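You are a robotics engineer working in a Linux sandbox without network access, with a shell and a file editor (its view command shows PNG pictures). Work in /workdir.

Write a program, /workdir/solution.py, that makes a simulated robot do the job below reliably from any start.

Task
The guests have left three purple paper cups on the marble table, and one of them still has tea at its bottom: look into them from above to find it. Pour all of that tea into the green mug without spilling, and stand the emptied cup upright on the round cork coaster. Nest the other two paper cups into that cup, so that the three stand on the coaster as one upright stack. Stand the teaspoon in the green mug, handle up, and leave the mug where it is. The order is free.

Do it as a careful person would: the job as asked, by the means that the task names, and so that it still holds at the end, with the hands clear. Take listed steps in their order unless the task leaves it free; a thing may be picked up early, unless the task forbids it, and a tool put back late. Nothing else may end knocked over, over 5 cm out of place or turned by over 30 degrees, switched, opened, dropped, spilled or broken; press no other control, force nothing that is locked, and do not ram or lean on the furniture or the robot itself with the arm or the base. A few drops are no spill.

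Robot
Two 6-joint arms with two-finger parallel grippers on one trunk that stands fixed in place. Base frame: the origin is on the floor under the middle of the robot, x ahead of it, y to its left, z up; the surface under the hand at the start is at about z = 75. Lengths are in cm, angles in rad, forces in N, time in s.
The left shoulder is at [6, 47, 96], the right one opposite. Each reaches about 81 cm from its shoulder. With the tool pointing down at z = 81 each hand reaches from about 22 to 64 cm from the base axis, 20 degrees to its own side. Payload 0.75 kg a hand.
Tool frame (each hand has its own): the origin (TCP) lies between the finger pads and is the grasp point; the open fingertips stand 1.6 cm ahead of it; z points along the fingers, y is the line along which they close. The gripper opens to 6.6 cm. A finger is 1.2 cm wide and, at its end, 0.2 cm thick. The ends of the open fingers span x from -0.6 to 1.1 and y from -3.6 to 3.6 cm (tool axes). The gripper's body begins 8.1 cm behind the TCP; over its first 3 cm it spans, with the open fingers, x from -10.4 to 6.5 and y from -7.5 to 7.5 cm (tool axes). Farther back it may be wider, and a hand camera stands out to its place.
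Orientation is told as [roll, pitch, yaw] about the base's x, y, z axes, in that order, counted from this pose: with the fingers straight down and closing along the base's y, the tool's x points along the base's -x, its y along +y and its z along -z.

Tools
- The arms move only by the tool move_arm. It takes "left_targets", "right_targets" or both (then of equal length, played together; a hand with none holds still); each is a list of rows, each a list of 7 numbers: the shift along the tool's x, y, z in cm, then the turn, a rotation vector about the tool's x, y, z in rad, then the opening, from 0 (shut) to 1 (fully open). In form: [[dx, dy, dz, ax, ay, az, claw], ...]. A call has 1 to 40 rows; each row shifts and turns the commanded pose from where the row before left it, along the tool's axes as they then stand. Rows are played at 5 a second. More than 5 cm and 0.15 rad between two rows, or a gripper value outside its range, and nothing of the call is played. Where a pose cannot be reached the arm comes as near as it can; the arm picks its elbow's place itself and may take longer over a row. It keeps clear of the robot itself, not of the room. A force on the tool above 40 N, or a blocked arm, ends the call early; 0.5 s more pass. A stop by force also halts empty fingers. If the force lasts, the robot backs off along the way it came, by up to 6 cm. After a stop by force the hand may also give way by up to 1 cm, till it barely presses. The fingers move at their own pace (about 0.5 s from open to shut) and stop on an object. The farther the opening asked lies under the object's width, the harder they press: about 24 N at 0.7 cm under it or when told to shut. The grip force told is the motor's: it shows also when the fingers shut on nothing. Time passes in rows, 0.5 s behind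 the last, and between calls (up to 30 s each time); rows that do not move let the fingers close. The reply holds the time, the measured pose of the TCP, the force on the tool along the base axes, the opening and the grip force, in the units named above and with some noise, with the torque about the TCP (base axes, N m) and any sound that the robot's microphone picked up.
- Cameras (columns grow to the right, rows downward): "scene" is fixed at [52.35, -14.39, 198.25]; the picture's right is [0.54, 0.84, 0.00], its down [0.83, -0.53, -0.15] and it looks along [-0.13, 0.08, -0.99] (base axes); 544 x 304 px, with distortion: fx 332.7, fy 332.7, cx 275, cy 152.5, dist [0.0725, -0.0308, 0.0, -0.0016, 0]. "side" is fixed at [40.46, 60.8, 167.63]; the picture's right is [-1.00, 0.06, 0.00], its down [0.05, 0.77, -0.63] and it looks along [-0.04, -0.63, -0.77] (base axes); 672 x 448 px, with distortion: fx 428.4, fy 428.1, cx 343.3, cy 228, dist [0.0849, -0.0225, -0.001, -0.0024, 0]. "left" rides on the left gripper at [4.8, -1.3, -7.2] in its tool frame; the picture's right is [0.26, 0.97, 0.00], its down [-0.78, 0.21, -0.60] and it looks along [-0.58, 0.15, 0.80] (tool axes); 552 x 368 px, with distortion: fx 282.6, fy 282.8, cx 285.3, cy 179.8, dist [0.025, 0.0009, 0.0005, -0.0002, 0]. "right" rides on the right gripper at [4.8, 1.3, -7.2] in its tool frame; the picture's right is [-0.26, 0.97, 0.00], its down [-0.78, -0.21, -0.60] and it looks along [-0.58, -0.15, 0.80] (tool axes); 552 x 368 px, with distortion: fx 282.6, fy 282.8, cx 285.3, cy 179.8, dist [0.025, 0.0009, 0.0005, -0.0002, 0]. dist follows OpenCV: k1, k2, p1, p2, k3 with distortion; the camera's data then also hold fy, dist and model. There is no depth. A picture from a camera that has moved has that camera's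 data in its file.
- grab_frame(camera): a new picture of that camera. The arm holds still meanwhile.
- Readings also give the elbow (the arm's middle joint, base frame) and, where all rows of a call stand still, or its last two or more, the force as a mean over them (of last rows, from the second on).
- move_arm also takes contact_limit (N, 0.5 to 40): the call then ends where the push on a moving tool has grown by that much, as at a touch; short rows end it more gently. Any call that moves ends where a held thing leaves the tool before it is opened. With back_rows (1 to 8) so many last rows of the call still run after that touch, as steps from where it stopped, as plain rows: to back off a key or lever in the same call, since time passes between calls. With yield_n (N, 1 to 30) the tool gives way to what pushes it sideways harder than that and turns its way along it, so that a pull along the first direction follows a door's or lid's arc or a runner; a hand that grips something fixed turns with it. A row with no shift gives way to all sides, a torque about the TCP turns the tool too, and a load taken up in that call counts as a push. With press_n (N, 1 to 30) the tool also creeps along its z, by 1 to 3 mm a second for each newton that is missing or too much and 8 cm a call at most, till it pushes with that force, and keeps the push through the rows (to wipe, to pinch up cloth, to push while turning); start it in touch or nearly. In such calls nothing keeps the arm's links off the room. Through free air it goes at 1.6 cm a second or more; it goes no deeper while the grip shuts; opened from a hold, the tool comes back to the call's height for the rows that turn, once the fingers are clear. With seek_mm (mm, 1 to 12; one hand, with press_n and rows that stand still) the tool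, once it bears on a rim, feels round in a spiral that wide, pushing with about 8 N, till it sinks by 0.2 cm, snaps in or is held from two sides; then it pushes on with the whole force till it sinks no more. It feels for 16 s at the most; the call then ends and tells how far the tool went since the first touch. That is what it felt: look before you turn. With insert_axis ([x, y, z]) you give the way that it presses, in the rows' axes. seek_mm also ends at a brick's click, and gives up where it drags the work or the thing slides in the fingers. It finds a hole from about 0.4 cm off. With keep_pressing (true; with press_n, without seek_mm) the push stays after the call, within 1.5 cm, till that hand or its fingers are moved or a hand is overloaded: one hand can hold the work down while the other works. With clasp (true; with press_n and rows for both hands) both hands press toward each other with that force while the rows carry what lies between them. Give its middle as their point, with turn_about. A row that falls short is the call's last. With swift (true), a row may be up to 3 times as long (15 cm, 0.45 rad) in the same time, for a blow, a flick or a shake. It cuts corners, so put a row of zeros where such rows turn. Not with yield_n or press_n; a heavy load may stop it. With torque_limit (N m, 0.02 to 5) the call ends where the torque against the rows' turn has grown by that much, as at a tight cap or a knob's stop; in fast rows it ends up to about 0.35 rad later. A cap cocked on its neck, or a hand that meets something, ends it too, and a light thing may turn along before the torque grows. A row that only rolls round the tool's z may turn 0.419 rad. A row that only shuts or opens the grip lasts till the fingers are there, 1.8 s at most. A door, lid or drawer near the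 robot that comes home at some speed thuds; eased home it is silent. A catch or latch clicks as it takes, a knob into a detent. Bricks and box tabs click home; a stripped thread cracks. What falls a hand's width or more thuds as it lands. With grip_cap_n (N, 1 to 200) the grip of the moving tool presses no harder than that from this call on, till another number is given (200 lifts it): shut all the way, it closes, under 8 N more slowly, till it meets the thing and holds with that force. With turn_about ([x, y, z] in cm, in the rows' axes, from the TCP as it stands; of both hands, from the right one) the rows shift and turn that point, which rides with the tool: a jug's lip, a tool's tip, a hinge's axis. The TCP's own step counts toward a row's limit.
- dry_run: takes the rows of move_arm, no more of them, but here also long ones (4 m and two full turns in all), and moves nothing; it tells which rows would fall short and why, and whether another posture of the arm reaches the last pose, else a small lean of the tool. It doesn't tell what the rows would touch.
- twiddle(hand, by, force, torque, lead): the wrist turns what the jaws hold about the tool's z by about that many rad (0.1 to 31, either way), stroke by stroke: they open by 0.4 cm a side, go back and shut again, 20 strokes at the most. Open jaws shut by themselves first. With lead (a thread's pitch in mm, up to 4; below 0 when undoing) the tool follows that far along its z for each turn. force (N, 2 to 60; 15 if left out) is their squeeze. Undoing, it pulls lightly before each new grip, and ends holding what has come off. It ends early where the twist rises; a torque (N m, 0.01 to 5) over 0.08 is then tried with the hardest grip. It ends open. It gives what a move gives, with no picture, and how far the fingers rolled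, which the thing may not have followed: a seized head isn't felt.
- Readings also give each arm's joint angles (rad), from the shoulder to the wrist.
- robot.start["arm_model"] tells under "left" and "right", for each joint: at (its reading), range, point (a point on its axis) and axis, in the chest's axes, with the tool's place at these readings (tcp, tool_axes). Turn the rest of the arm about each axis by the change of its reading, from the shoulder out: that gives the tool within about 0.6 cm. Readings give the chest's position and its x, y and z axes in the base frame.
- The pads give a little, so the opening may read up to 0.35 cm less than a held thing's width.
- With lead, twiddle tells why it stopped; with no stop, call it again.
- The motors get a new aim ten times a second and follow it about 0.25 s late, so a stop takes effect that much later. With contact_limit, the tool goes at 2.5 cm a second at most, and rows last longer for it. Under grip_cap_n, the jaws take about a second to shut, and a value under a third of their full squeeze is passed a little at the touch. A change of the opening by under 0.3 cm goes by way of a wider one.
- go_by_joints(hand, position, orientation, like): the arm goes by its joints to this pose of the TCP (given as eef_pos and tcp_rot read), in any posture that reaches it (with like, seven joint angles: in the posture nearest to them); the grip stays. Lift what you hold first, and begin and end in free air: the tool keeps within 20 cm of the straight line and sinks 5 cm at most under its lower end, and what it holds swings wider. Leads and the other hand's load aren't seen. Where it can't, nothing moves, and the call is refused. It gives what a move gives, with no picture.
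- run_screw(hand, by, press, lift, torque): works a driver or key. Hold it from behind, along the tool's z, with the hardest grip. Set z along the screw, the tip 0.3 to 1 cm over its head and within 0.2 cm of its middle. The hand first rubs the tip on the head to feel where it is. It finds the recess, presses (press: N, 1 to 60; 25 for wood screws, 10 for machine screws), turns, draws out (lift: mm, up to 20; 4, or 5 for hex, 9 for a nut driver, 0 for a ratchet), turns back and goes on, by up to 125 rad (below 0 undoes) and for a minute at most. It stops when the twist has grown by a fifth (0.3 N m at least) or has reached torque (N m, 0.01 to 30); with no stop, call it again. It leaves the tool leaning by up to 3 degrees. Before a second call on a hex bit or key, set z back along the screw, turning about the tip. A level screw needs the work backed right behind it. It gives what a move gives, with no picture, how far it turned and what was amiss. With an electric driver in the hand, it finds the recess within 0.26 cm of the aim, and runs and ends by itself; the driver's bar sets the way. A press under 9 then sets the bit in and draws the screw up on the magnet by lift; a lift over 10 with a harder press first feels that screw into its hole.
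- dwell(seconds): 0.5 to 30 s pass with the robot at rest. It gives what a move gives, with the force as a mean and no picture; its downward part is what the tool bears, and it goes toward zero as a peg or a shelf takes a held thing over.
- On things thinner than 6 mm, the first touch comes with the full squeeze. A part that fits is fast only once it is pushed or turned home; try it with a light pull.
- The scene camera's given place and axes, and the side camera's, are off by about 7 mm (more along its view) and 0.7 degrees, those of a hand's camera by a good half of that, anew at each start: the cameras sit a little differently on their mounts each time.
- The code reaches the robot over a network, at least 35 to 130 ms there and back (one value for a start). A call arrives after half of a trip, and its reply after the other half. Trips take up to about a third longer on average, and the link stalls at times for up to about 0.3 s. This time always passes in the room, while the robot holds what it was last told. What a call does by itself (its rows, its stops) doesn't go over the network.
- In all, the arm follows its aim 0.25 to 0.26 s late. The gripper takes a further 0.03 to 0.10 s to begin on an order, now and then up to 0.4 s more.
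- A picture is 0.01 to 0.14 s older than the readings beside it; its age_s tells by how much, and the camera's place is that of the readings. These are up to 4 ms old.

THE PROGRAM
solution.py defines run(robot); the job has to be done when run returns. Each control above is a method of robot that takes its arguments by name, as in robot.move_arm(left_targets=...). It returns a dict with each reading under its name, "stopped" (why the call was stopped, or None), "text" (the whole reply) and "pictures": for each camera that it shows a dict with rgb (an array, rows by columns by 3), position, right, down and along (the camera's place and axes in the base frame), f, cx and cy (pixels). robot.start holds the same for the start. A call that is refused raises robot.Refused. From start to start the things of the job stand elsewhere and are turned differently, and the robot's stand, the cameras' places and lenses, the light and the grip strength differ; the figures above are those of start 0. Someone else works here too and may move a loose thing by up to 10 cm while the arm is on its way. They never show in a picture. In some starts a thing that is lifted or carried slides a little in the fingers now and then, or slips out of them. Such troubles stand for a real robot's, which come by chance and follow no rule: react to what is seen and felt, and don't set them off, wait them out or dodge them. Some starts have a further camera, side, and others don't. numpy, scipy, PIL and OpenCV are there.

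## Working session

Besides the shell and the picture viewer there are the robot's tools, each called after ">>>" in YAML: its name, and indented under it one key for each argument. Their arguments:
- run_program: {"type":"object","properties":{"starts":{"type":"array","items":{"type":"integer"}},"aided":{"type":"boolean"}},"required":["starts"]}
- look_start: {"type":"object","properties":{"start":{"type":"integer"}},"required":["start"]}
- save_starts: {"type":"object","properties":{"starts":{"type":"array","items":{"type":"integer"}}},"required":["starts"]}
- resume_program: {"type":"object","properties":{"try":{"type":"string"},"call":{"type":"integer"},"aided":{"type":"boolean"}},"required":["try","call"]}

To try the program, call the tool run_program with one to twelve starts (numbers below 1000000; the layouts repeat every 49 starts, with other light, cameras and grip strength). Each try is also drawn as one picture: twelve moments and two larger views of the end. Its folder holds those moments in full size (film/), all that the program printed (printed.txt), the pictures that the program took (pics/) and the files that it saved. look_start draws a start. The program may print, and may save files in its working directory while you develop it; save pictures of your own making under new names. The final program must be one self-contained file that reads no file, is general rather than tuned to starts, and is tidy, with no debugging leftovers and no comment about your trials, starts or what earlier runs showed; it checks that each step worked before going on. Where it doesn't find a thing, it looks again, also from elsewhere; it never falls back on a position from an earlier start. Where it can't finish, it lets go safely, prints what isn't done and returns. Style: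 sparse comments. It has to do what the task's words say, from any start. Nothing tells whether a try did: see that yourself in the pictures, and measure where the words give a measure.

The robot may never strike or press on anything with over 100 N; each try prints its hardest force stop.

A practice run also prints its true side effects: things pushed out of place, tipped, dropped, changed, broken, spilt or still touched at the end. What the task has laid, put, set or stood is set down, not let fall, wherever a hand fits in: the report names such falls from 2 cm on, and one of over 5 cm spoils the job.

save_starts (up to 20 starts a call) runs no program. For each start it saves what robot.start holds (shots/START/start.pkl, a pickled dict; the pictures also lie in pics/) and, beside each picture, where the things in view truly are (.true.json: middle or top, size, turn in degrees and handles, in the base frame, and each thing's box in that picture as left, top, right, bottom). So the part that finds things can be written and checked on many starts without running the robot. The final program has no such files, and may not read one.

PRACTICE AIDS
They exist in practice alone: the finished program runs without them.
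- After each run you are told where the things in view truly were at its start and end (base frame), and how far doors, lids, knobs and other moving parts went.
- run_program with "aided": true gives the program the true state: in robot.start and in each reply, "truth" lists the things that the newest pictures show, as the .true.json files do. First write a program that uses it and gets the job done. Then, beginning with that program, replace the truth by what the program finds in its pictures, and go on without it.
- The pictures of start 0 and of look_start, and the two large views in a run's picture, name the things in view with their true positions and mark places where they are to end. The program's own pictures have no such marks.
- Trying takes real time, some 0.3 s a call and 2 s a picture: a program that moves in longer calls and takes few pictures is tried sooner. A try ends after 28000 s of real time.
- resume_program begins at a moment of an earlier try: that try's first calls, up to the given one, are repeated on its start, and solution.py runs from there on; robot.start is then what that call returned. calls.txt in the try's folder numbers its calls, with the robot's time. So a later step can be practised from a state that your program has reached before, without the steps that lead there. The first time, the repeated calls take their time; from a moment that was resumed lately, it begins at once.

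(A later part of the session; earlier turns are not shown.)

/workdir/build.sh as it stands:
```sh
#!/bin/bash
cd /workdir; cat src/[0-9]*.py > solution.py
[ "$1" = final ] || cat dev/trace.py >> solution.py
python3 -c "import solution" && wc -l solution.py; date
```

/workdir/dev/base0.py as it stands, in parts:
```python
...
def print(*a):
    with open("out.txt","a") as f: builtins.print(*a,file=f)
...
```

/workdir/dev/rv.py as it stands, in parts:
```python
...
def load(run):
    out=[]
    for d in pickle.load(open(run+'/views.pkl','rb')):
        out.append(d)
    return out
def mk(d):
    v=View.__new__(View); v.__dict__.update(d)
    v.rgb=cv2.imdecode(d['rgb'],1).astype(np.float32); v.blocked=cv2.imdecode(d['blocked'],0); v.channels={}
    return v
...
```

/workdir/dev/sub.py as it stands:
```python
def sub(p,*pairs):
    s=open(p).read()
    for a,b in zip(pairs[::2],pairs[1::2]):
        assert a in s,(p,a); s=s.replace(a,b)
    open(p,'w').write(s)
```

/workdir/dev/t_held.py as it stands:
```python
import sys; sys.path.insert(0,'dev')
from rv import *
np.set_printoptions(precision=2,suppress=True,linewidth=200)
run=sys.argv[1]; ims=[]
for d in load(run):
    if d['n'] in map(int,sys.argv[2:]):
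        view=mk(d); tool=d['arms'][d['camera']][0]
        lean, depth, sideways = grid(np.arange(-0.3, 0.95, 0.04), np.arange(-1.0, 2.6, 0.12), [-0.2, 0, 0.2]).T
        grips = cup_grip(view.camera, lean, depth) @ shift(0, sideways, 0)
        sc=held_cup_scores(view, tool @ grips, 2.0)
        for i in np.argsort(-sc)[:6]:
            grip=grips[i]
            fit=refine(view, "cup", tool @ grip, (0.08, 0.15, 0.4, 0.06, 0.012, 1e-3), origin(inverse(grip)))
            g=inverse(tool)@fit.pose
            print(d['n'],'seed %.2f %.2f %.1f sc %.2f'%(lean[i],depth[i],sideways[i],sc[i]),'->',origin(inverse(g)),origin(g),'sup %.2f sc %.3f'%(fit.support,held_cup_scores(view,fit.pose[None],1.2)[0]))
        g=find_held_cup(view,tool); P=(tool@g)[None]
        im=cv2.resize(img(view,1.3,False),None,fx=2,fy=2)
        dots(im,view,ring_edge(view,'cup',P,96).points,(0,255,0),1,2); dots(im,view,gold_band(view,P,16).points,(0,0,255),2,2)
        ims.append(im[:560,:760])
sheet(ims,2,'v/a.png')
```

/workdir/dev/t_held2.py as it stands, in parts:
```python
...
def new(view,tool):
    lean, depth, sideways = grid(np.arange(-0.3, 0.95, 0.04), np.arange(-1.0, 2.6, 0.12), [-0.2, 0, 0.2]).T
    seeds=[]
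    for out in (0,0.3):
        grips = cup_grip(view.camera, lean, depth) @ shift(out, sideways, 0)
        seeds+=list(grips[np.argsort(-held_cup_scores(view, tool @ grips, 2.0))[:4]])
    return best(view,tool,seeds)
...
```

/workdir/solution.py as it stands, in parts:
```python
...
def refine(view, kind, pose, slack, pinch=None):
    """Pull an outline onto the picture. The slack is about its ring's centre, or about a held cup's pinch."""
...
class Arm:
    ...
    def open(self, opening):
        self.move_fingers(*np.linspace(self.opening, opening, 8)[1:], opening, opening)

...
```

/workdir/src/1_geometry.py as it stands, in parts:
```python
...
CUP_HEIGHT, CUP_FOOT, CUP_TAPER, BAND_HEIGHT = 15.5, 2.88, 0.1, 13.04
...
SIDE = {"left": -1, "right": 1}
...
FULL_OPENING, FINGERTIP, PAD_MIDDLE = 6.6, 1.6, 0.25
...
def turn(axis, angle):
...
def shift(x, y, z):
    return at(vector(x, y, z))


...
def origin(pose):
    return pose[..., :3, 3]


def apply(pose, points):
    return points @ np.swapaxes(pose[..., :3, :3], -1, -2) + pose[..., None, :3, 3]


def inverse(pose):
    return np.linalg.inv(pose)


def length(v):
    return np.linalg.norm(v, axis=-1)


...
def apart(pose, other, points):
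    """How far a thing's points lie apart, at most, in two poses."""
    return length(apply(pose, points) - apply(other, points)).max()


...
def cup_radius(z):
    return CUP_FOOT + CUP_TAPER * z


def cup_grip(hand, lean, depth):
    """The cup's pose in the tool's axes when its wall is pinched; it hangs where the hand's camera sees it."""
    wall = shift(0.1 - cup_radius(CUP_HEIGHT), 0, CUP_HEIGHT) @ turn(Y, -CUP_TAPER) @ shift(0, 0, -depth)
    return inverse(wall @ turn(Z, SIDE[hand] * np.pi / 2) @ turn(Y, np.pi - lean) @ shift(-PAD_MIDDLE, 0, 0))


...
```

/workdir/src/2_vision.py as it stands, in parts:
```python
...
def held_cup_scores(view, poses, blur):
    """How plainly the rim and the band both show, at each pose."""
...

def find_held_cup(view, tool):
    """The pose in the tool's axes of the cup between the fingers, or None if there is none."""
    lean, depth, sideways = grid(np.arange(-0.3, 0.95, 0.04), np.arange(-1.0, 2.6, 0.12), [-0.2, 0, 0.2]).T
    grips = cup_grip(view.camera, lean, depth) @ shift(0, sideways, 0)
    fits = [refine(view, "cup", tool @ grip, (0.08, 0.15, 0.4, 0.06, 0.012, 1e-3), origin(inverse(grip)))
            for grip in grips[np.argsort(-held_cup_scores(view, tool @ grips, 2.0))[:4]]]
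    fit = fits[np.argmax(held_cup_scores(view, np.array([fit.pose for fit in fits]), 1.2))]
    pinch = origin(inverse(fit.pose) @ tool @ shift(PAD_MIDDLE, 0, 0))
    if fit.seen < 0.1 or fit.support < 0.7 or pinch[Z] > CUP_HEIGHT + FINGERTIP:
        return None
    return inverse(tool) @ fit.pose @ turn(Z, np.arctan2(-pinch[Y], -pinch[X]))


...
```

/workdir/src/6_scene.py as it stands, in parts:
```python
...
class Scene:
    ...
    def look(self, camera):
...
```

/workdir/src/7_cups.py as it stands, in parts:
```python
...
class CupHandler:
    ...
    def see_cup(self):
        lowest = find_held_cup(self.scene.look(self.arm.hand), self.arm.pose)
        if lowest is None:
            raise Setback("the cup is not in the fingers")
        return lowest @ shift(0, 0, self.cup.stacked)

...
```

View /workdir/v/a.png

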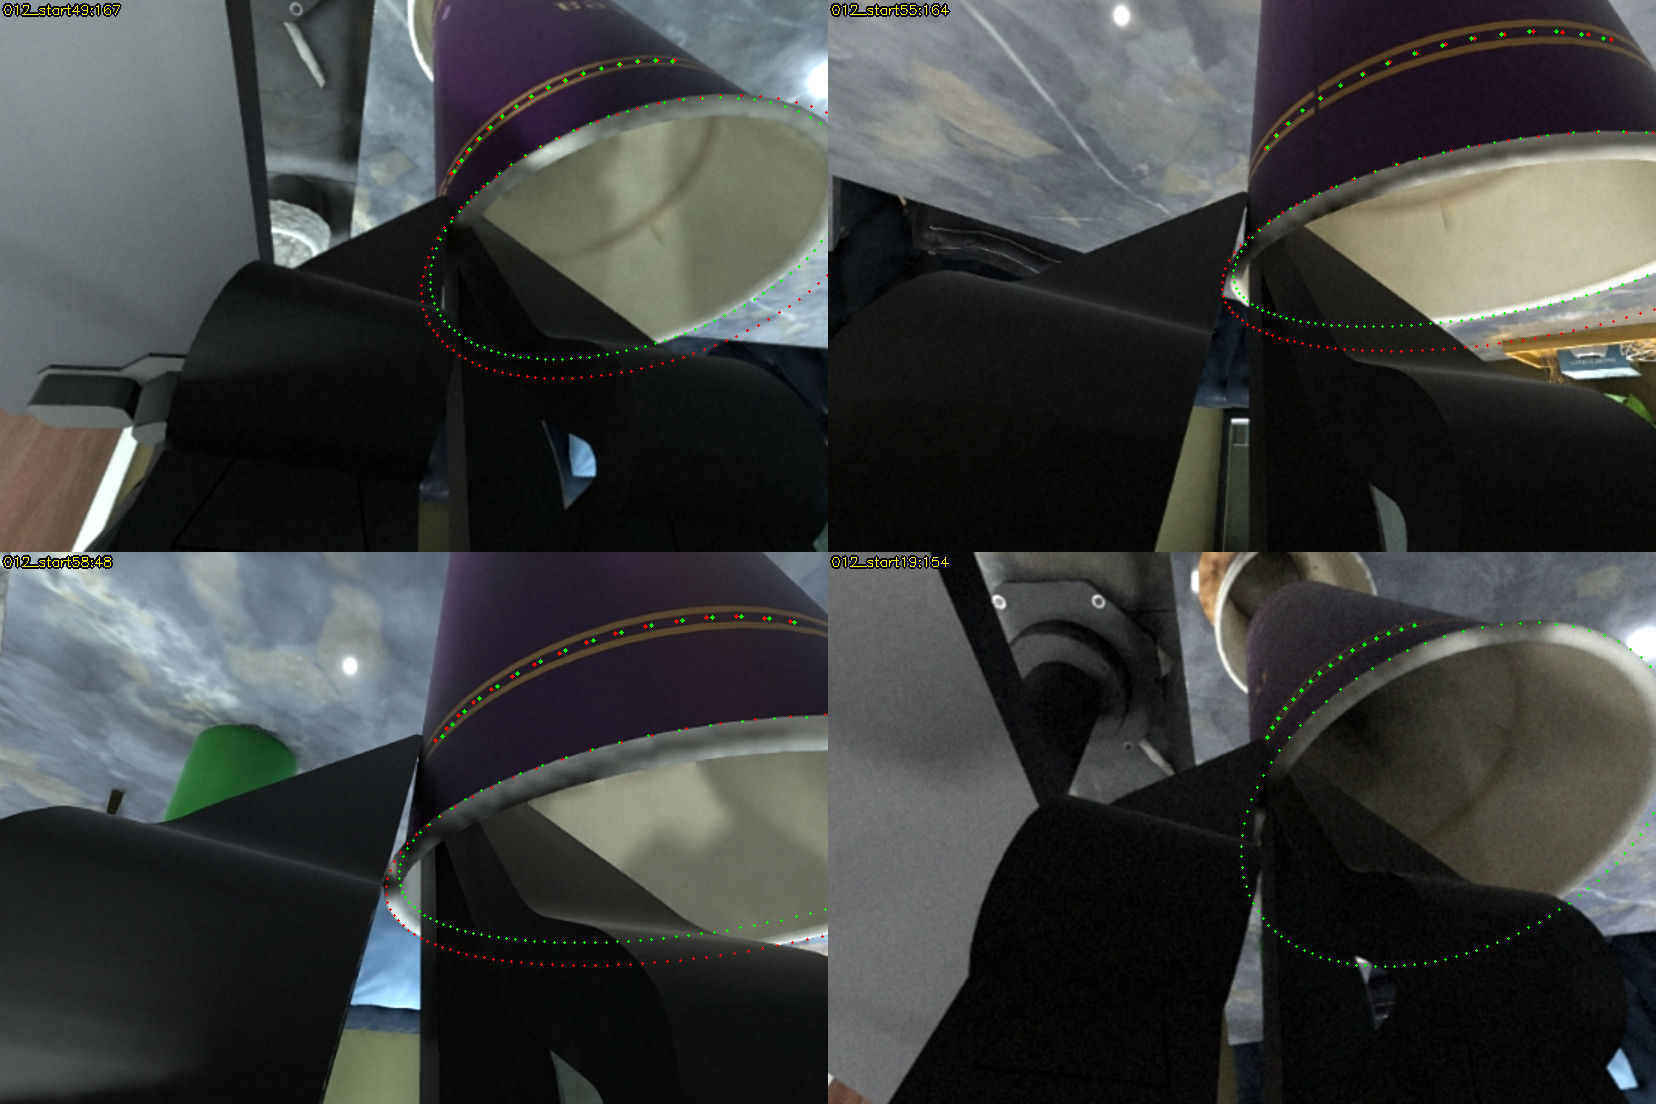

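```bash
cd /workdir && sed -n 1,50p src/1_geometry.py && cat > dev/t_held4.py <<'E'
import sys; sys.path.insert(0,'dev')
a=sys.argv[1:]; sys.argv=sys.argv[:1]
exec(open('dev/t_held2.py').read().split('R=[]')[0])
R=[]
for run in sorted(sum([glob.glob('runs/%s*'%x) for x in a],[])):
    for d in load(run):
        if 'see_cup' in d['why']:
            view=mk(d); tool=d['arms'][d['camera']][0]
            fit,s=new(view,tool); g=inverse(tool)@fit.pose
            fit=refine(view,'cup',fit.pose,(0.3,0.3,0.6,0.1,0.05,1e-3),origin(inverse(g)))
            pinch = origin(inverse(fit.pose) @ tool @ shift(PAD_MIDDLE, 0, 0))
            g=inverse(tool) @ fit.pose @ turn(Z, np.arctan2(-pinch[Y], -pinch[X])); T=inverse(g)
            c=apply(fit.pose,np.array([[0,0,7.75]]))[0]
            t=min((t for t in d['truth'] if 'cup' in t['name'] and 'centre' in t),key=lambda t:length(np.array(t['centre'])-c))
            R.append((pinch[2],length(pinch[:2]),SIDE[d['camera']]*T[2,1],T[2,0],s,fit.support,c[2]-t['centre'][2],SIDE[d['camera']],d['arms'][d['camera']][1]))
np.save('v/held.npy',np.array(R))
E
time python3 dev/t_held4.py 012 010 && python3 -c "
import numpy as np
np.set_printoptions(precision=3,suppress=True,linewidth=200)
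R=np.load('v/held.npy'); G=R[(R[:,5]>0.95)&(abs(R[:,6])<0.25)]
print(len(R),len(G))
for lo in np.arange(13.4,16.2,0.25):
  for nm,m in(('straight',abs(G[:,3])<0.25),('lean',abs(G[:,3])>=0.25)):
    g=G[m&(G[:,0]>=lo)&(G[:,0]<lo+0.25)]
    if len(g): print('%.2f'%lo,nm,len(g),g[:,[1,2,8]].mean(0),g[:,[1,2]].std(0))
from solution import *
for d in(-0.5,0,0.5,1,1.5,2):
    T=inverse(cup_grip('left',0,d))@shift(PAD_MIDDLE,0,0); print(d,origin(T),SIDE['left']*T[2,1])
"
```

```text
"""Pour the tea into the mug, nest the paper cups on the coaster, stand the spoon in the mug.

Lengths are in cm, angles in rad and poses are 4x4 matrices. The arms and the cameras are
calibrated against each other on the round edges of the cups, the mug and the coaster.
"""
from collections import namedtuple
from contextlib import suppress
from copy import copy
from functools import cache
from itertools import product

import cv2
import numpy as np
from scipy.ndimage import map_coordinates, maximum_filter1d
from scipy.spatial import Delaunay
from scipy.spatial.transform import Rotation

X, Y, Z = 0, 1, 2
UP = np.array([0.0, 0.0, 1.0])
TABLE = 75.0
WORK_AREA = np.array([[20.0, -68.0], [80.0, 72.0]])
PLATFORM_FRONT, PLATFORM_TOP = 19.7, 83.5

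Ring = namedtuple("Ring", "radius bead height")
RINGS = {"cup": Ring(4.46, 0.19, 15.31), "mug": Ring(3.74, 0.1, 9.4), "coaster": Ring(4.8, 0.27, 0.33)}
CUP_HEIGHT, CUP_FOOT, CUP_TAPER, BAND_HEIGHT = 15.5, 2.88, 0.1, 13.04
MUG_HEIGHT, MUG_RADIUS, MUG_HANDLE_REACH = 9.5, 3.9, 7.7
COASTER_HEIGHT = 0.6

SIDE = {"left": -1, "right": 1}
UPPER_ARM, ELBOW_OFFSET, FOREARM, WRIST_TO_TCP = 30.0, 6.0, 30.0, 19.97
JOINT_MIN = np.array([-1.9, -1.3, 0.45, -2.9, 0.25, -2.93])
JOINT_MAX = np.array([1.9, 1.15, 2.7, 2.9, 2.08, 2.93])
FULL_OPENING, FINGERTIP, PAD_MIDDLE = 6.6, 1.6, 0.25


class Setback(Exception):
    """A step did not work out; it may be tried again after a fresh look."""


# ---------------------------------------------------------------- geometry

def turn(axis, angle):
    angle = np.asarray(angle, float)
    i, j = (axis + 1) % 3, (axis + 2) % 3
    pose = np.zeros(angle.shape + (4, 4)) + np.eye(4)
    pose[..., i, i] = pose[..., j, j] = np.cos(angle)
    pose[..., j, i] = np.sin(angle)
    pose[..., i, j] = -pose[..., j, i]
    return pose
436 386
13.40 straight 1 [ 4.029 -0.053  0.14 ] [0. 0.]
13.65 straight 45 [ 4.186 -0.094  0.094] [0.051 0.007]
13.65 lean 6 [ 4.118 -0.101  0.215] [0.032 0.016]
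13.90 straight 77 [ 4.205 -0.095  0.099] [0.07  0.008]
13.90 lean 24 [ 4.138 -0.098  0.175] [0.067 0.014]
14.15 straight 50 [ 4.248 -0.103  0.094] [0.07  0.008]
14.15 lean 11 [ 4.101 -0.108  0.2  ] [0.059 0.007]
14.40 straight 63 [ 4.283 -0.112  0.092] [0.05  0.009]
14.40 lean 7 [ 4.233 -0.119  0.177] [0.045 0.008]
14.65 straight 33 [ 4.32  -0.122  0.103] [0.038 0.01 ]
14.65 lean 13 [ 4.347 -0.132  0.264] [0.018 0.002]
14.90 straight 30 [ 4.355 -0.136  0.113] [0.053 0.011]
14.90 lean 1 [ 4.379 -0.127  0.16 ] [0. 0.]
15.15 straight 4 [ 4.352 -0.134  0.12 ] [0.027 0.002]
15.15 lean 3 [ 4.435 -0.171  0.23 ] [0.019 0.001]
15.40 straight 1 [ 4.487 -0.147  0.14 ] [0. 0.]
15.65 lean 17 [ 4.484 -0.177  0.274] [0.088 0.012]
-0.5 [-4.38   0.    15.998] -0.09983341664682815
0 [-4.33  0.   15.5 ] -0.09983341664682815
0.5 [-4.28   0.    15.002] -0.09983341664682815
1 [-4.23   0.    14.505] -0.09983341664682815
1.5 [-4.18   0.    14.007] -0.09983341664682815
2 [-4.13  0.   13.51] -0.09983341664682815
real	2m4.148s
user	1m58.027s
sys	0m6.099s
```

```bash
cd /workdir && python3 - <<'E'
import sys; sys.path.insert(0,'dev')
from sub import sub
sub('src/1_geometry.py','''    wall = shift(0.1 - cup_radius(CUP_HEIGHT), 0, CUP_HEIGHT) @ turn(Y, -CUP_TAPER) @ shift(0, 0, -depth)
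''','''    slant = np.maximum(0.157 - 0.04 * depth, CUP_TAPER - 0.005)  # the rolled rim props a shallow pinch off the wall
    wall = shift(0.15 * depth - cup_radius(CUP_HEIGHT), 0, CUP_HEIGHT - depth) @ turn(Y, -slant)
''')
sub('src/1_geometry.py','CUP_TAPER - 0.005)','CUP_TAPER)')
E
./build.sh && cat > dev/t_held5.py <<'E'
import sys; sys.path.insert(0,'dev')
from rv import *
np.set_printoptions(precision=2,suppress=True,linewidth=200)
R=[]
for run in sorted(sum([glob.glob('runs/%s*'%x) for x in sys.argv[1:]],[])):
    last=None
    for d in load(run):
        if 'see_cup' in d['why']:
            view=mk(d); tool=d['arms'][d['camera']][0]
            g=find_held_cup(view,tool)
            if g is None: print(run,d['n'],'NONE'); continue
            P=tool@g; c=apply(P,np.array([[0,0,7.75]]))[0]
            t=min((t for t in d['truth'] if 'cup' in t['name'] and 'centre' in t),key=lambda t:length(np.array(t['centre'])-c))
            e=c-t['centre']; dt=np.degrees(np.arccos(P[2,2]))-t['tilt']; dt=dt if t['tilt']<88 else 0
            j=apart(g,last[0],np.array([[0,0,0],[0,0,15.5]])) if last and 'pick' not in d['why'] else 0
            last=(g,); R.append((abs(e[2]),abs(dt),j))
            if abs(e[2])>0.35 or abs(dt)>2.2 or j>0.6: print(run[5:],d['n'],origin(inverse(g)),e,'dt %.1f jump %.2f'%(dt,j),flush=True)
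R=np.array(R); print(len(R),np.percentile(R,[50,90,99,100],axis=0))
E
time python3 dev/t_held5.py 012 010 009
```

```text
1842 solution.py
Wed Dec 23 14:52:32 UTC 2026
009_start2 108 [-4.28 -0.25 14.03] [ 0.29 -0.03  0.06] dt -0.5 jump 0.86
009_start8 114 [-4.26 -0.25 14.21] [-0.12 -0.11 -0.12] dt 0.3 jump 0.61
010_start12 140 [-4.15 -0.25 14.08] [0.39 0.15 0.47] dt 2.3 jump 0.45
010_start13 73 [-4.16  0.24 14.04] [-0.61  0.07 -0.  ] dt 0.3 jump 0.92
010_start13 158 [-4.27 -0.25 14.5 ] [-0.32  0.04 -0.09] dt -0.4 jump 1.03
010_start16 76 [-4.22 -0.25 13.89] [ 0.12  0.06 -0.03] dt -0.7 jump 1.17
010_start17 149 [-4.15 -0.25 14.38] [-0.48  0.37 -0.03] dt -0.6 jump 0.62
010_start18 47 [-4.09  0.24 14.08] [ 0.24 -0.08 -0.01] dt -0.3 jump 0.87
010_start19 61 [-4.36  0.22 14.87] [ 0.    0.2  -0.17] dt -0.5 jump 0.85
010_start19 87 [-4.34  0.23 14.83] [ 0.01  0.43 -0.04] dt 0.0 jump 0.62
010_start19 93 [-4.37  0.23 14.94] [-0.05  0.33 -0.06] dt 0.1 jump 0.78
010_start56 57 [-3.95  0.25 13.17] [ 0.55 -0.47  0.55] dt -0.4 jump 0.95
012_start18 47 [-4.39  0.24 15.76] [ 0.26 -0.08 -0.15] dt -0.8 jump 2.69
012_start19 47 [-4.58  0.22 15.78] [ 0.02  0.27 -0.12] dt -0.3 jump 2.64
012_start19 82 [-4.52  0.23 15.78] [-0.    0.21 -0.11] dt -0.2 jump 0.73
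012_start49 76 [-4.27  0.25 14.12] [ 0.53  0.23 -0.07] dt -0.2 jump 0.71
012_start50 109 [-4.3  -0.25 14.18] [0.71 0.42 0.02] dt 0.3 jump 1.39
012_start55 78 [-4.1   0.24 14.49] [-0.01 -0.4  -0.06] dt -0.3 jump 0.89
012_start58 166 [-4.37 -0.25 14.88] [ 0.48  0.05 -0.01] dt -0.6 jump 0.64
012_start58 209 [-4.17 -0.23 14.65] [0.48 0.   0.59] dt 0.9 jump 0.38
012_start60 77 [-4.23 -0.25 14.31] [-0.07 -0.05  0.2 ] dt 0.7 jump 0.99
544 [[0.06 0.3  0.07]
 [0.16 0.81 0.21]
 [0.29 1.33 0.98]
 [0.59 2.25 2.69]]
real	1m16.009s
user	1m11.438s
sys	0m4.561s
```

```bash
cd /workdir && python3 dev/t_held.py runs/010_start12 140 && cp v/a.png v/b1.png && python3 dev/t_held.py runs/010_start56 57 && cp v/a.png v/b2.png && python3 dev/t_held.py runs/012_start58 209 && python3 dev/t_held3.py 010_start12:140 010_start56:57 012_start58:209 012_start50:109; grep -B2 -A2 "^109 " runs/012_start50/out.txt | cut -c1-160; grep "in hand" runs/012_start50/out.txt | sed -n 12,15p | cut -c1-160
```

```text
140 seed -0.02 1.40 0.0 sc 0.38 -> [-4.15 -0.22 14.09] [ 0.11  2.96 14.39] sup 0.93 sc 0.440
140 seed -0.02 1.52 0.0 sc 0.35 -> [-4.14 -0.22 14.08] [ 0.1   2.94 14.38] sup 0.94 sc 0.441
140 seed 0.02 1.28 0.0 sc 0.33 -> [-4.15 -0.2  14.08] [ 0.05  2.9  14.39] sup 0.89 sc 0.448
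140 seed 0.02 1.40 0.0 sc 0.33 -> [-4.16 -0.21 14.1 ] [ 0.14  2.95 14.4 ] sup 0.91 sc 0.432
140 seed -0.06 1.52 0.0 sc 0.29 -> [-4.14 -0.22 14.05] [-0.05  2.86 14.36] sup 0.91 sc 0.458
140 seed -0.02 1.28 0.0 sc 0.28 -> [-4.15 -0.22 14.08] [ 0.07  2.93 14.38] sup 0.94 sc 0.450
57 seed -0.06 1.52 0.0 sc 0.74 -> [-3.99  0.47 13.28] [-0.09 -2.85 13.58] sup 0.93 sc 0.723
57 seed -0.02 1.40 0.0 sc 0.70 -> [-4.    0.46 13.3 ] [-0.1  -2.85 13.61] sup 0.90 sc 0.708
57 seed -0.06 1.88 -0.2 sc 0.60 -> [-3.94  0.47 13.19] [-0.09 -2.87 13.47] sup 0.90 sc 0.785
57 seed -0.06 2.00 -0.2 sc 0.59 -> [-3.93  0.47 13.17] [-0.08 -2.87 13.45] sup 0.93 sc 0.790
57 seed -0.06 1.64 0.0 sc 0.58 -> [-3.97  0.47 13.24] [-0.11 -2.85 13.53] sup 0.90 sc 0.756
57 seed -0.10 2.00 -0.2 sc 0.54 -> [-3.94  0.47 13.2 ] [-0.17 -2.81 13.5 ] sup 0.93 sc 0.764
209 seed 0.42 0.56 -0.2 sc 0.52 -> [-4.41  0.01 15.08] [ 6.29  2.39 14.2 ] sup 1.00 sc 0.657
209 seed 0.38 0.68 -0.2 sc 0.51 -> [-4.21 -0.24 14.72] [ 5.91  2.69 13.86] sup 0.95 sc 0.655
209 seed 0.38 0.80 0.0 sc 0.41 -> [-4.2  -0.25 14.7 ] [ 5.89  2.7  13.85] sup 0.92 sc 0.659
209 seed 0.38 0.92 0.0 sc 0.34 -> [-4.17 -0.28 14.65] [ 5.84  2.76 13.8 ] sup 0.92 sc 0.734
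209 seed 0.34 0.92 0.0 sc 0.33 -> [-4.21 -0.25 14.73] [ 5.93  2.71 13.87] sup 0.95 sc 0.660
209 seed 0.38 1.04 0.2 sc 0.33 -> [-4.16 -0.29 14.63] [ 5.82  2.74 13.79] sup 0.92 sc 0.737
010_start12:140 old [0.39 0.15 0.47] tilt 2.3 0
010_start12:140 new [0.39 0.15 0.47] tilt 2.3 0
010_start56:57 old [ 0.55 -0.47  0.55] tilt 56.6 57
010_start56:57 new [ 0.34  0.17 -0.2 ] tilt 57.1 57
012_start58:209 old [0.48 0.   0.59] tilt 1.9 1
012_start58:209 new [0.48 0.   0.59] tilt 1.9 1
012_start50:109 old [0.71 0.42 0.02] tilt 3.3 3
012_start50:109 new [ 0.65  0.51 -0.04] tilt 3.4 3
107   203     sight scene mug True [43.1 -1.1 75.0] err [0.32 -0.02] sur 0.7 seen 1.00 sup 0.96 
107   203     sight scene cup True [33.6 43.3 75.6] err [0.63 0.28] sur 0.6 seen 0.43 sup 1.00 ([75.6, 91.1], 0)
109   208     in hand: pinch [-4.29 -0.25 14.16] turned [3.8 0.2 0.1] tilt 3.1 true 3 err [0.74 0.41 0.03] open 0.03 30.5
110   208     sight left cup True [33.6 43.3 75.6] err [0.63 0.28] sur 0.3 seen 0.31 sup 0.93 ([75.6, 91.1], 0)
113   212    settle left [0.19 -0.09 0.60] -> [-0.12 0.01 -0.06] 2 q [0.4 -0.2 1.8 -0.1 1.6 0.6] F [2 -2 5]
106   203     in hand: pinch [-4.41 -0.25 14.86] turned [-0.2 1.4 -0.7] tilt 1.6 true 2 err [0.60 0.26 -0.05] open 0.07 32.4
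109   208     in hand: pinch [-4.29 -0.25 14.16] turned [3.8 0.2 0.1] tilt 3.1 true 3 err [0.74 0.41 0.03] open 0.03 30.5
114   212    in hand: pinch [-4.28 -0.25 14.17] turned [-0.0 0.1 -0.4] tilt 0.1 true 0 err [0.67 0.38 -0.02] open 0.03 30.7
134   248     in hand: pinch [-4.40 -0.25 15.25] turned [1.1 1.6 -0.4] tilt 2.3 true 3 err [0.74 0.07 -0.17] open 0.12 33.0
```

View /workdir/v/a.png

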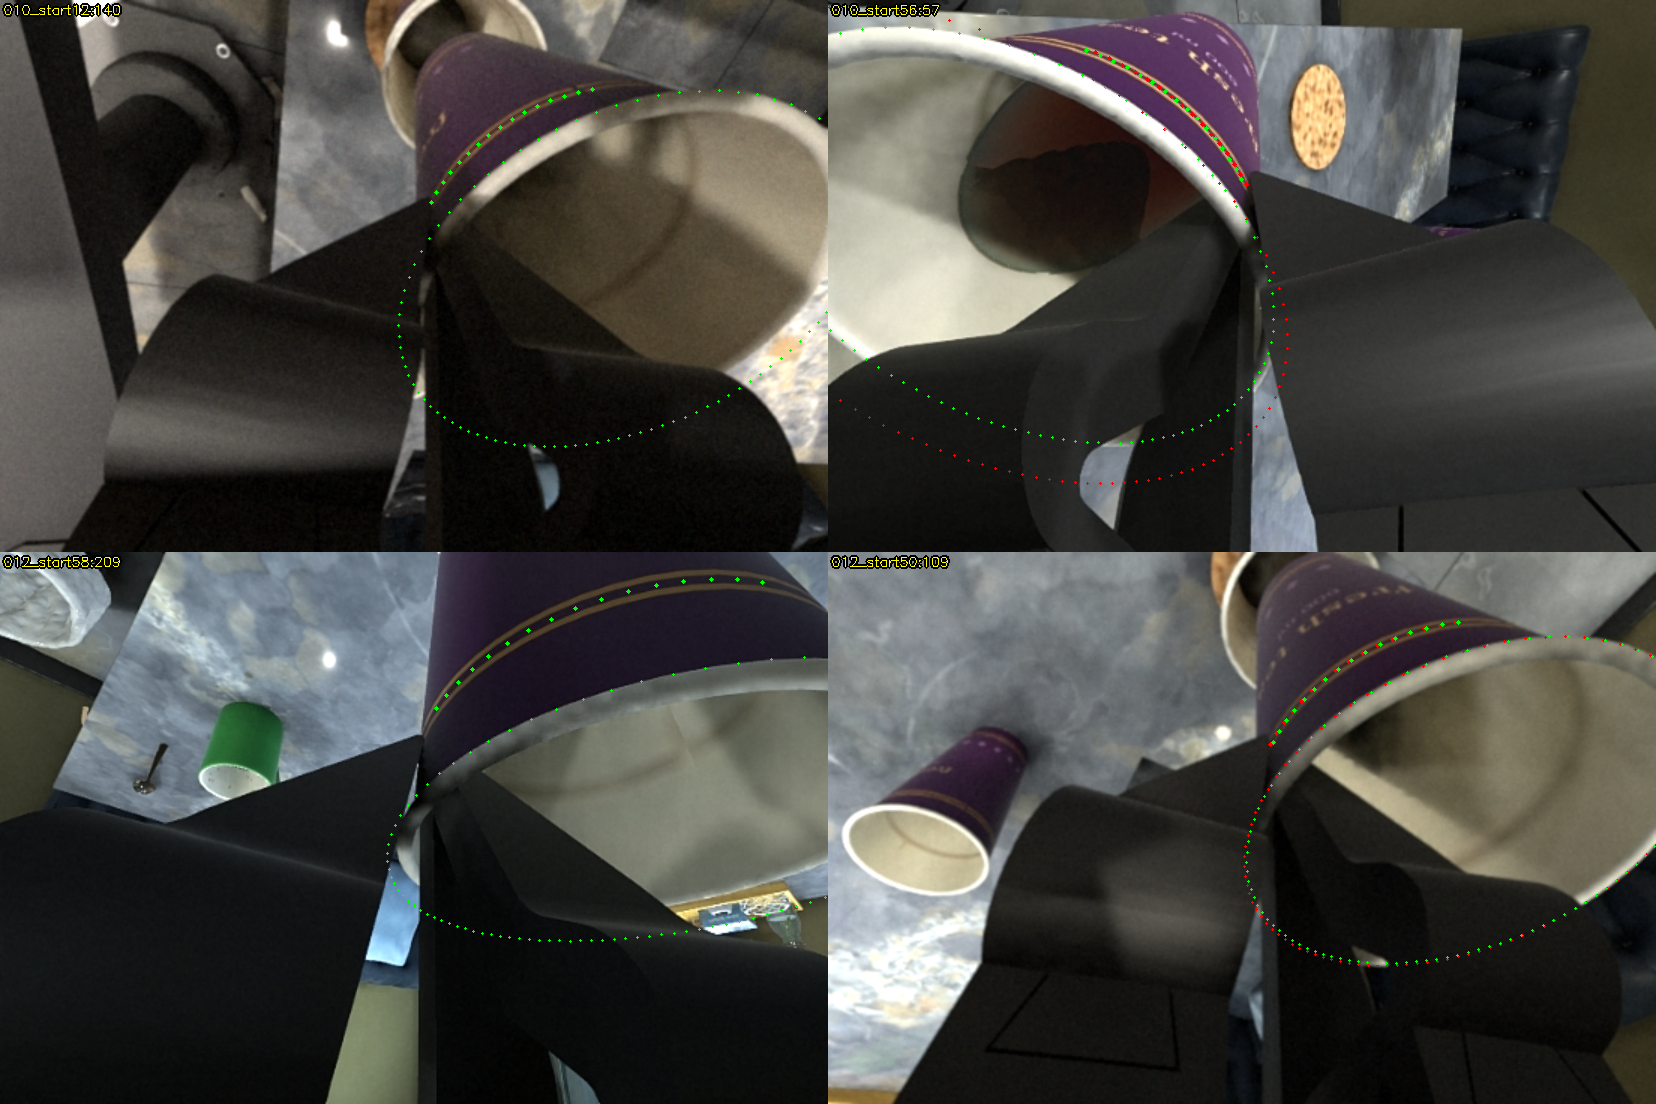

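```bash
cd /workdir && python3 - <<'E'
import sys; sys.path.insert(0,'dev')
from sub import sub
sub('src/2_vision.py','def find_held_cup(view, tool):','def find_held_cup(view, tool, expected):',
'''            for grip in grips[np.argsort(-held_cup_scores(view, tool @ grips, 2.0))[:4]]]
    fit = fits[np.argmax(held_cup_scores(view, np.array([fit.pose for fit in fits]), 1.2))]
''','''            for grip in [expected, *grips[np.argsort(-held_cup_scores(view, tool @ grips, 2.0))[:5]]]]
    fit = max(fits, key=lambda fit: held_cup_scores(view, fit.pose, 1.2) * fit.support * (1.1 if fit is fits[0] else 1))
''')
sub('src/7_cups.py','find_held_cup(self.scene.look(self.arm.hand), self.arm.pose)','find_held_cup(self.scene.look(self.arm.hand), self.arm.pose, self.grip @ shift(0, 0, -self.cup.stacked))')
sub('dev/t_held5.py','g=find_held_cup(view,tool)',"g=find_held_cup(view,tool,d['grip'] if 'pick' in d['why'] else last[0])")
E
./build.sh; time python3 dev/t_held5.py 012 010 009 008; cat dev/t_stack.py;  python3 dev/t_stack.py 012
```

```text
1842 solution.py
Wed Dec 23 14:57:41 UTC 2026
import sys,pickle,glob,re; import numpy as np
for run in sorted(sum([glob.glob('runs/%s*'%a) for a in sys.argv[1:]],[])):
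    try: L=pickle.load(open(run+'/log.pkl','rb'))
    except Exception: continue
    rel=[int(l.split()[0])+1 for l in open(run+'/out.txt') if '> release' in l]
    o=[]; last={}
    for n,(name,kw,r) in enumerate(L):
        for t in r.get('truth',[]):
            if 'foot_top_z' not in t: continue
            k='base' if t['name']=='used paper cup' and abs(t['foot_top_z'][0]-75.6)<0.15 and t['tilt']<4 else t['name'] if t['name'] in('mug','coaster') else None
            if k:
                c=np.array(t['centre'][:2])
                if k in last and np.linalg.norm(c-last[k])>0.15: o.append('%s%d%s:%.1f'%(k[0],n,'R' if n in rel else '',np.linalg.norm(c-last[k])))
                if k not in last or np.linalg.norm(c-last[k])>0.15: last[k]=c
    print(run[5:],rel,' '.join(o))
012_start16 [83, 115, 141, 180] b113:0.4 b114:0.4
012_start17 [89, 127, 160, 206] b89R:0.4 b158:0.2 b159:0.2
012_start18 [88] 
012_start19 [85, 106, 139, 164, 202, 241] b137:0.8 b138:0.5 b139R:0.5
012_start49 [81, 104, 141, 173, 217] b103:11.6 b138:0.2 b140:0.3 b171:0.3 b173R:0.3
012_start50 [83, 119, 147, 188] b117:0.2 b118:0.3 b119R:0.4 b146:0.4
012_start51 [82, 116, 148, 188] b115:0.2 b116R:0.2 b147:0.3
012_start52 [84, 115, 146, 184] b113:0.2 b114:0.3 b145:0.3
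012_start53 [85, 117, 145, 185] b144:0.2
012_start55 [87, 109, 143, 180, 225] b108:30.1
012_start58 [61, 120, 144, 184, 215, 255] b112:3.9 b143:25.2 b178:0.2 b181:0.6 b182:0.4 b184R:0.5 b215R:0.3
012_start60 [87, 124, 154, 193] b123:0.3 b153:0.3Traceback (most recent call last):
  File "/workdir/dev/t_held5.py", line 7, in <module>
    for d in load(run):
             ~~~~^^^^^
  File "/workdir/dev/rv.py", line 6, in load
    for d in pickle.load(open(run+'/views.pkl','rb')):
                         ~~~~^^^^^^^^^^^^^^^^^^^^^^^
FileNotFoundError: [Errno 2] No such file or directory: 'runs/008_start10/views.pkl'

real	0m0.456s
user	0m0.609s
sys	0m0.044s
```

```bash
cd /workdir && cat runs/01[02]_*/out.txt | grep " settle " | python3 -c "
import sys,re,numpy as np,collections
n=[];F=[]
for l in sys.stdin:
    m=re.search(r'\] (\d) q .* F \[(\S+) (\S+) (\S+)\]',l); n.append(int(m[1])); F.append(float(m[4]))
print(collections.Counter(n)); print(np.percentile(F,[0,1,10,50,90,99,100]))"; grep -h " settle .*\] [4-6] q" runs/01[02]_*/out.txt | cut -c1-150 | head -30; cat src/8_spoon.py
```

```text
Counter({0: 437, 1: 265, 2: 72, 3: 38, 4: 15, 6: 6, 5: 4})
[-12. -11.  -7.   3.   7.  10.  25.]
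122   222    settle left [0.01 -0.21 0.12] -> [-0.08 0.06 -0.09] 4 q [-0.1 0.2 1.7 0.1 1.3 2.5] F [-1 -1 -9]
270   475     settle right [0.37 -0.31 -0.96] -> [0.09 0.00 0.17] 4 q [0.8 0.7 1.2 1.6 0.5 1.4] F [8 7 0]
142   276     settle left [-0.04 -0.22 -0.11] -> [0.02 0.03 -0.16] 4 q [0.3 0.7 1.1 -0.1 1.3 -0.4] F [12 -3 -3]
316   532     settle right [-0.01 0.22 -0.60] -> [-0.03 0.02 0.14] 4 q [-0.1 0.8 1.2 -0.0 1.4 -0.1] F [4 1 -1]
355   601     settle right [-0.06 0.19 -0.54] -> [0.07 -0.04 0.04] 4 q [-0.1 0.9 1.1 -0.0 1.4 -0.2] F [8 -1 -7]
400   681     settle right [-0.16 0.16 -0.61] -> [0.05 0.04 -0.04] 4 q [-0.1 0.9 1.1 -0.0 1.4 -0.2] F [12 -2 -8]
 83   155      settle right [0.14 0.11 0.42] -> [-0.07 0.10 -0.18] 6 q [1.2 0.6 1.3 -0.1 1.2 -0.6] F [3 7 -5]
111   196     settle left [0.22 -0.59 1.02] -> [0.03 0.17 -0.09] 5 q [0.9 0.0 2.1 -0.0 0.9 -1.4] F [1 -1 -10]
136   247     settle left [-0.02 -0.01 -0.33] -> [0.01 0.06 0.10] 5 q [0.5 0.5 1.4 -0.1 1.2 0.3] F [3 -2 0]
151   265    settle left [0.36 0.18 0.98] -> [-0.03 0.06 -0.03] 4 q [1.1 0.2 1.3 -0.1 1.7 0.2] F [4 -9 -2]
 42    82     settle left [-0.11 -0.11 -0.15] -> [-0.12 0.03 0.11] 4 q [0.7 0.2 1.8 -0.1 0.9 -0.0] F [3 -4 -6]
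123   221    settle left [0.21 0.42 0.63] -> [0.03 -0.16 -0.07] 5 q [0.0 0.2 1.3 0.1 1.6 -2.5] F [14 -1 3]
165   280    settle left [0.16 -0.05 0.17] -> [-0.12 -0.10 -0.06] 5 q [0.2 0.1 1.6 0.1 1.2 -0.8] F [11 -3 6]
172   289    settle left [-0.00 -0.06 0.51] -> [-0.30 0.01 -0.21] 6 q [0.2 0.1 1.8 0.1 1.0 -0.9] F [-0 1 -10]
 44    88     settle left [0.04 -0.18 0.08] -> [-0.01 -0.03 -0.06] 4 q [0.8 0.4 1.6 -0.1 1.2 0.3] F [13 -13 -1]
139   277     settle left [0.20 -0.17 0.02] -> [-0.14 0.07 -0.11] 4 q [0.3 0.7 1.1 -0.1 1.3 -0.4] F [-0 0 -9]
 87   158      settle right [0.09 0.36 0.64] -> [-0.01 0.31 0.33] 6 q [1.0 0.5 1.4 0.2 0.9 -0.9] F [-4 4 25]
 81   145      settle right [0.22 0.42 0.61] -> [-0.25 -0.01 -0.14] 6 q [1.0 0.7 1.0 0.2 1.0 -0.7] F [-4 -5 2]
154   273     settle left [-0.05 -0.10 -0.42] -> [0.01 -0.09 0.37] 6 q [0.7 0.8 0.9 0.1 1.3 -0.9] F [-13 9 -6]
 57   101    settle right [0.15 0.11 0.43] -> [-0.09 -0.01 -0.08] 4 q [0.7 0.4 1.6 1.0 1.0 -0.5] F [-8 -5 -2]
 83   146      settle right [0.04 -0.28 -0.28] -> [-0.05 -0.07 0.09] 4 q [1.0 0.7 1.0 0.1 1.1 -0.6] F [-3 -1 -8]
160   286     settle left [-0.30 -0.27 -0.63] -> [-0.01 0.09 0.07] 4 q [0.3 0.9 0.8 0.3 1.0 -0.9] F [-3 1 -8]
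 57   105      settle left [0.43 -0.20 1.05] -> [-0.12 0.02 -0.15] 4 q [0.9 0.7 1.0 0.1 1.0 -0.4] F [-5 6 -8]
113   192      settle right [0.33 0.40 0.55] -> [-0.19 -0.00 0.03] 6 q [0.9 0.8 0.8 0.1 1.3 -0.9] F [-2 -3 -8]
119   199      settle right [0.06 0.24 0.34] -> [0.17 0.08 0.14] 4 q [0.9 0.8 0.8 0.1 1.3 -0.9] F [5 5 7]
# ---------------------------------------------------------------- handling the spoon

def spoon_grip(lean, flip):
    """The spoon's pose in the tool's axes when the fingertips, on the table, hold its handle."""
    tips = shift(-2.5, 0, 0.6 * abs(np.sin(lean))) @ turn(Y, -lean) @ turn(Z, flip) @ turn(X, np.pi)
    return inverse(tips @ shift(0, 0, -FINGERTIP))


SPOON_GRIPS = [spoon_grip(lean, flip) for lean, flip in product((-0.15, 0.1, 0.25, 0.4, 0.55), (0, np.pi))]
SPOON_OPENING = 3.6


def standing_in(mug):
    """Spoon poses about the mug, shaped (route, step), that lower it bowl first."""
    heading, slant = grid(around(24), [-0.22, 0.0, 0.2]).T
    poses = turn(Z, heading) @ shift(-5 * slant, 0, 1.5) @ turn(Y, np.pi / 2 + slant) @ shift(-SPOON_END, 0, -0.8)
    return Goal(mug, shift(0, 0, [11, 5, 0]) @ poses[:, None], 0.0)


class SpoonHandler:
    """Finds the spoon, takes it by its handle and stands it in the mug."""

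    def __init__(self, scene):
        self.scene = scene
        self.arm = self.grip = None

    def finder(self, view, near=None):
        bodies = (thing.body + margin for thing in self.scene.things for margin in circle(1.5, 0, 4))
        return SpoonFinder(view.without(bodies), near)

    def find_near(self, place):
        """The spoon's pose if two close views agree on it, else None."""
        scene, earlier = self.scene, None
        for _ in range(4):
            arm = scene.arms_by_distance(place)[0]
            scene.park(scene.other(arm), scene.mug.ring)
            view = scene.look_at(arm, place, [24, 28, 33], [0.1, 0.3])
            if view is None:
                return None
            finder = self.finder(view, place)
            spoon = finder.spoons()[0]
            if spoon.score < 0.28:
                return None
            spoon = spoon._replace(pose=finder.fitted(spoon.pose, 2.0).pose)
            if earlier and apart(spoon.pose, earlier.pose, SPOON_POINTS) < 1.5 and spoon.score + earlier.score > 0.7:
                return midway(spoon.pose, earlier.pose)
            earlier, place = spoon, origin(spoon.pose)
        return None

    def find(self):
        """Look closely at the likeliest places, then at the whole table."""
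        scene = self.scene
        for arm in scene.arms:
            scene.park(arm, scene.mug.ring)
        guesses = [spoon for camera in scene.fixed_cameras for spoon in self.finder(scene.look(camera)).spoons()[:2]]
        for place in [origin(spoon.pose) for spoon in sorted(guesses, key=lambda spoon: -spoon.score)] + list(SWEEP):
            pose = self.find_near(place)
            if pose is not None:
                return pose
        scene.mug.has_spoon = None
        raise Setback("the teaspoon is not found")

    def aside(self, arm):
        """The goal of laying the spoon on a free place of the table, best so that an arm can take it on to the mug."""
        mug = self.scene.mug
        goal = spread_over(lowering_onto(mug, 5.0, 0.5), self.scene.free_places(7.0), arm)
        onward = [self.grasp_costs(arm, grip, at(mug.foot) @ goal.routes[:, -1], need=1.5) for grip in SPOON_GRIPS
                  if np.isfinite(self.route_costs(arm, grip, standing_in(mug))[1]).any()]
        return goal._replace(penalty=goal.penalty + np.min(onward, 0, initial=20))

    def grasp_costs(self, arm, grips, spoons, need=0.5):
        postures = joints_for(arm.hand, raised((spoons @ inverse(grips))[:, None], [6, need]))
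        return self.scene.planner(arm, SPOON_OPENING).cost(postures, need)

    def route_costs(self, arm, grip, goal):
        """The first posture and the cost of each of a goal's routes."""
        postures = joints_for(arm.hand, at(goal.thing.foot) @ goal.routes @ inverse(grip))
        return postures[:, 0], self.scene.planner(arm, SPOON_OPENING).cost(postures, need=0.5) + goal.penalty

    def plan_grasp(self, spoon, goal):
        """The arm and grip that suit both the spoon's place and its goal, or None."""
        grasps = list(product(self.scene.arms, SPOON_GRIPS))
        costs = [self.grasp_costs(arm, grip[None], spoon)[0] + grip[Z, X] ** 2
                 + self.route_costs(arm, grip, goal)[1].min(initial=np.inf) for arm, grip in grasps]
        return next((grasps[i] for i in cheapest(np.array(costs))), None)

    def handle_seen(self, arm, spoon):
        """The spoon's pose, made good by a look between the fingers."""
        found = SpoonFinder(self.scene.look(arm.hand), origin(spoon), 12).fitted(spoon, 0.6)
        if found.score < 5:
            raise Setback("the teaspoon is no longer where it was")
        return found.pose

    def check_grip(self):
        if not 0.3 < self.arm.opening < 1.3:
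            raise Setback("the teaspoon's handle is not in the fingers")

    def pick(self, *goals):
        """Take the spoon with a grip that suits the first goal that can be reached."""
        scene, spoon = self.scene, self.find()
        scene.refresh()
        plan = next(filter(None, (self.plan_grasp(spoon, goal) for goal in goals)), None)
        if plan is None:
            raise Setback("the teaspoon is out of reach")
        arm, grip = plan
        scene.park(scene.other(arm), scene.mug.ring)
        scene.travel(arm, joints_for(arm.hand, raised(spoon @ inverse(grip), 6)), SPOON_OPENING)
        for height in (2.5, 1.0):
            pose = raised(spoon @ inverse(grip), height)
            arm.move_straight(pose, 4)
            arm.settle(pose, 0.25)
            spoon = self.handle_seen(arm, spoon)
        arm.feel_down((spoon @ inverse(grip))[Z, 3])
        arm.shut()
        self.arm, self.grip, arm.load = arm, grip, apply(grip, SPOON_POINTS)
        self.check_grip()
        arm.rise(3.0)
        self.check_grip()

    def bring(self, goal):
        """Carry the spoon to the beginning of one of a goal's routes and give that route; None if out of reach."""
        scene, arm = self.scene, self.arm
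        for _ in range(5):
            scene.refresh()
            postures, cost = self.route_costs(arm, self.grip, goal)
            if not np.isfinite(cost).any():
                return None
            best = np.argmin(cost + 0.3 * length(postures - arm.joints))
            scene.travel(arm, postures[best], 0.0, speed=12)
            self.check_grip()
            if scene.confirm(goal.thing, arm) < 0.7:
                return at(goal.thing.foot) @ goal.routes[best]
        raise Setback(f"the {goal.thing.kind} does not stay where it is seen")

    def put(self, goal):
        """Take the spoon to a goal and let go of it; False if out of reach."""
        arm, route = self.arm, self.bring(goal)
        if route is None:
            return False
        for pose in route @ inverse(self.grip):
            arm.move_straight(pose, 4)
            arm.settle(pose, 0.3, origin(self.grip @ shift(SPOON_END, 0, 0)))
        self.release()
        arm.move_straight(raised(arm.pose @ shift(0, 0, -4), 2), 3)
        arm.rise(4.0)
        return True

    def release(self):
        arm, self.arm = self.arm, None
        arm.load = self.scene.mug.has_spoon = None
        arm.open(SPOON_OPENING)

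    def stand_in_mug(self):
        """Stand the spoon in the mug, or pass it on by way of the table."""
        goal = standing_in(self.scene.mug)
        aside = self.aside(self.scene.arms_by_distance(goal.thing.foot)[0])
        if self.arm is None:
            self.pick(goal, aside)
        if not (self.put(goal) or self.put(aside)):
            raise Setback("no place for the teaspoon is within reach")

    def recover(self):
        try:
            self.check_grip()
            self.arm.rise(11.0)
        except Setback:
            self.release()
```

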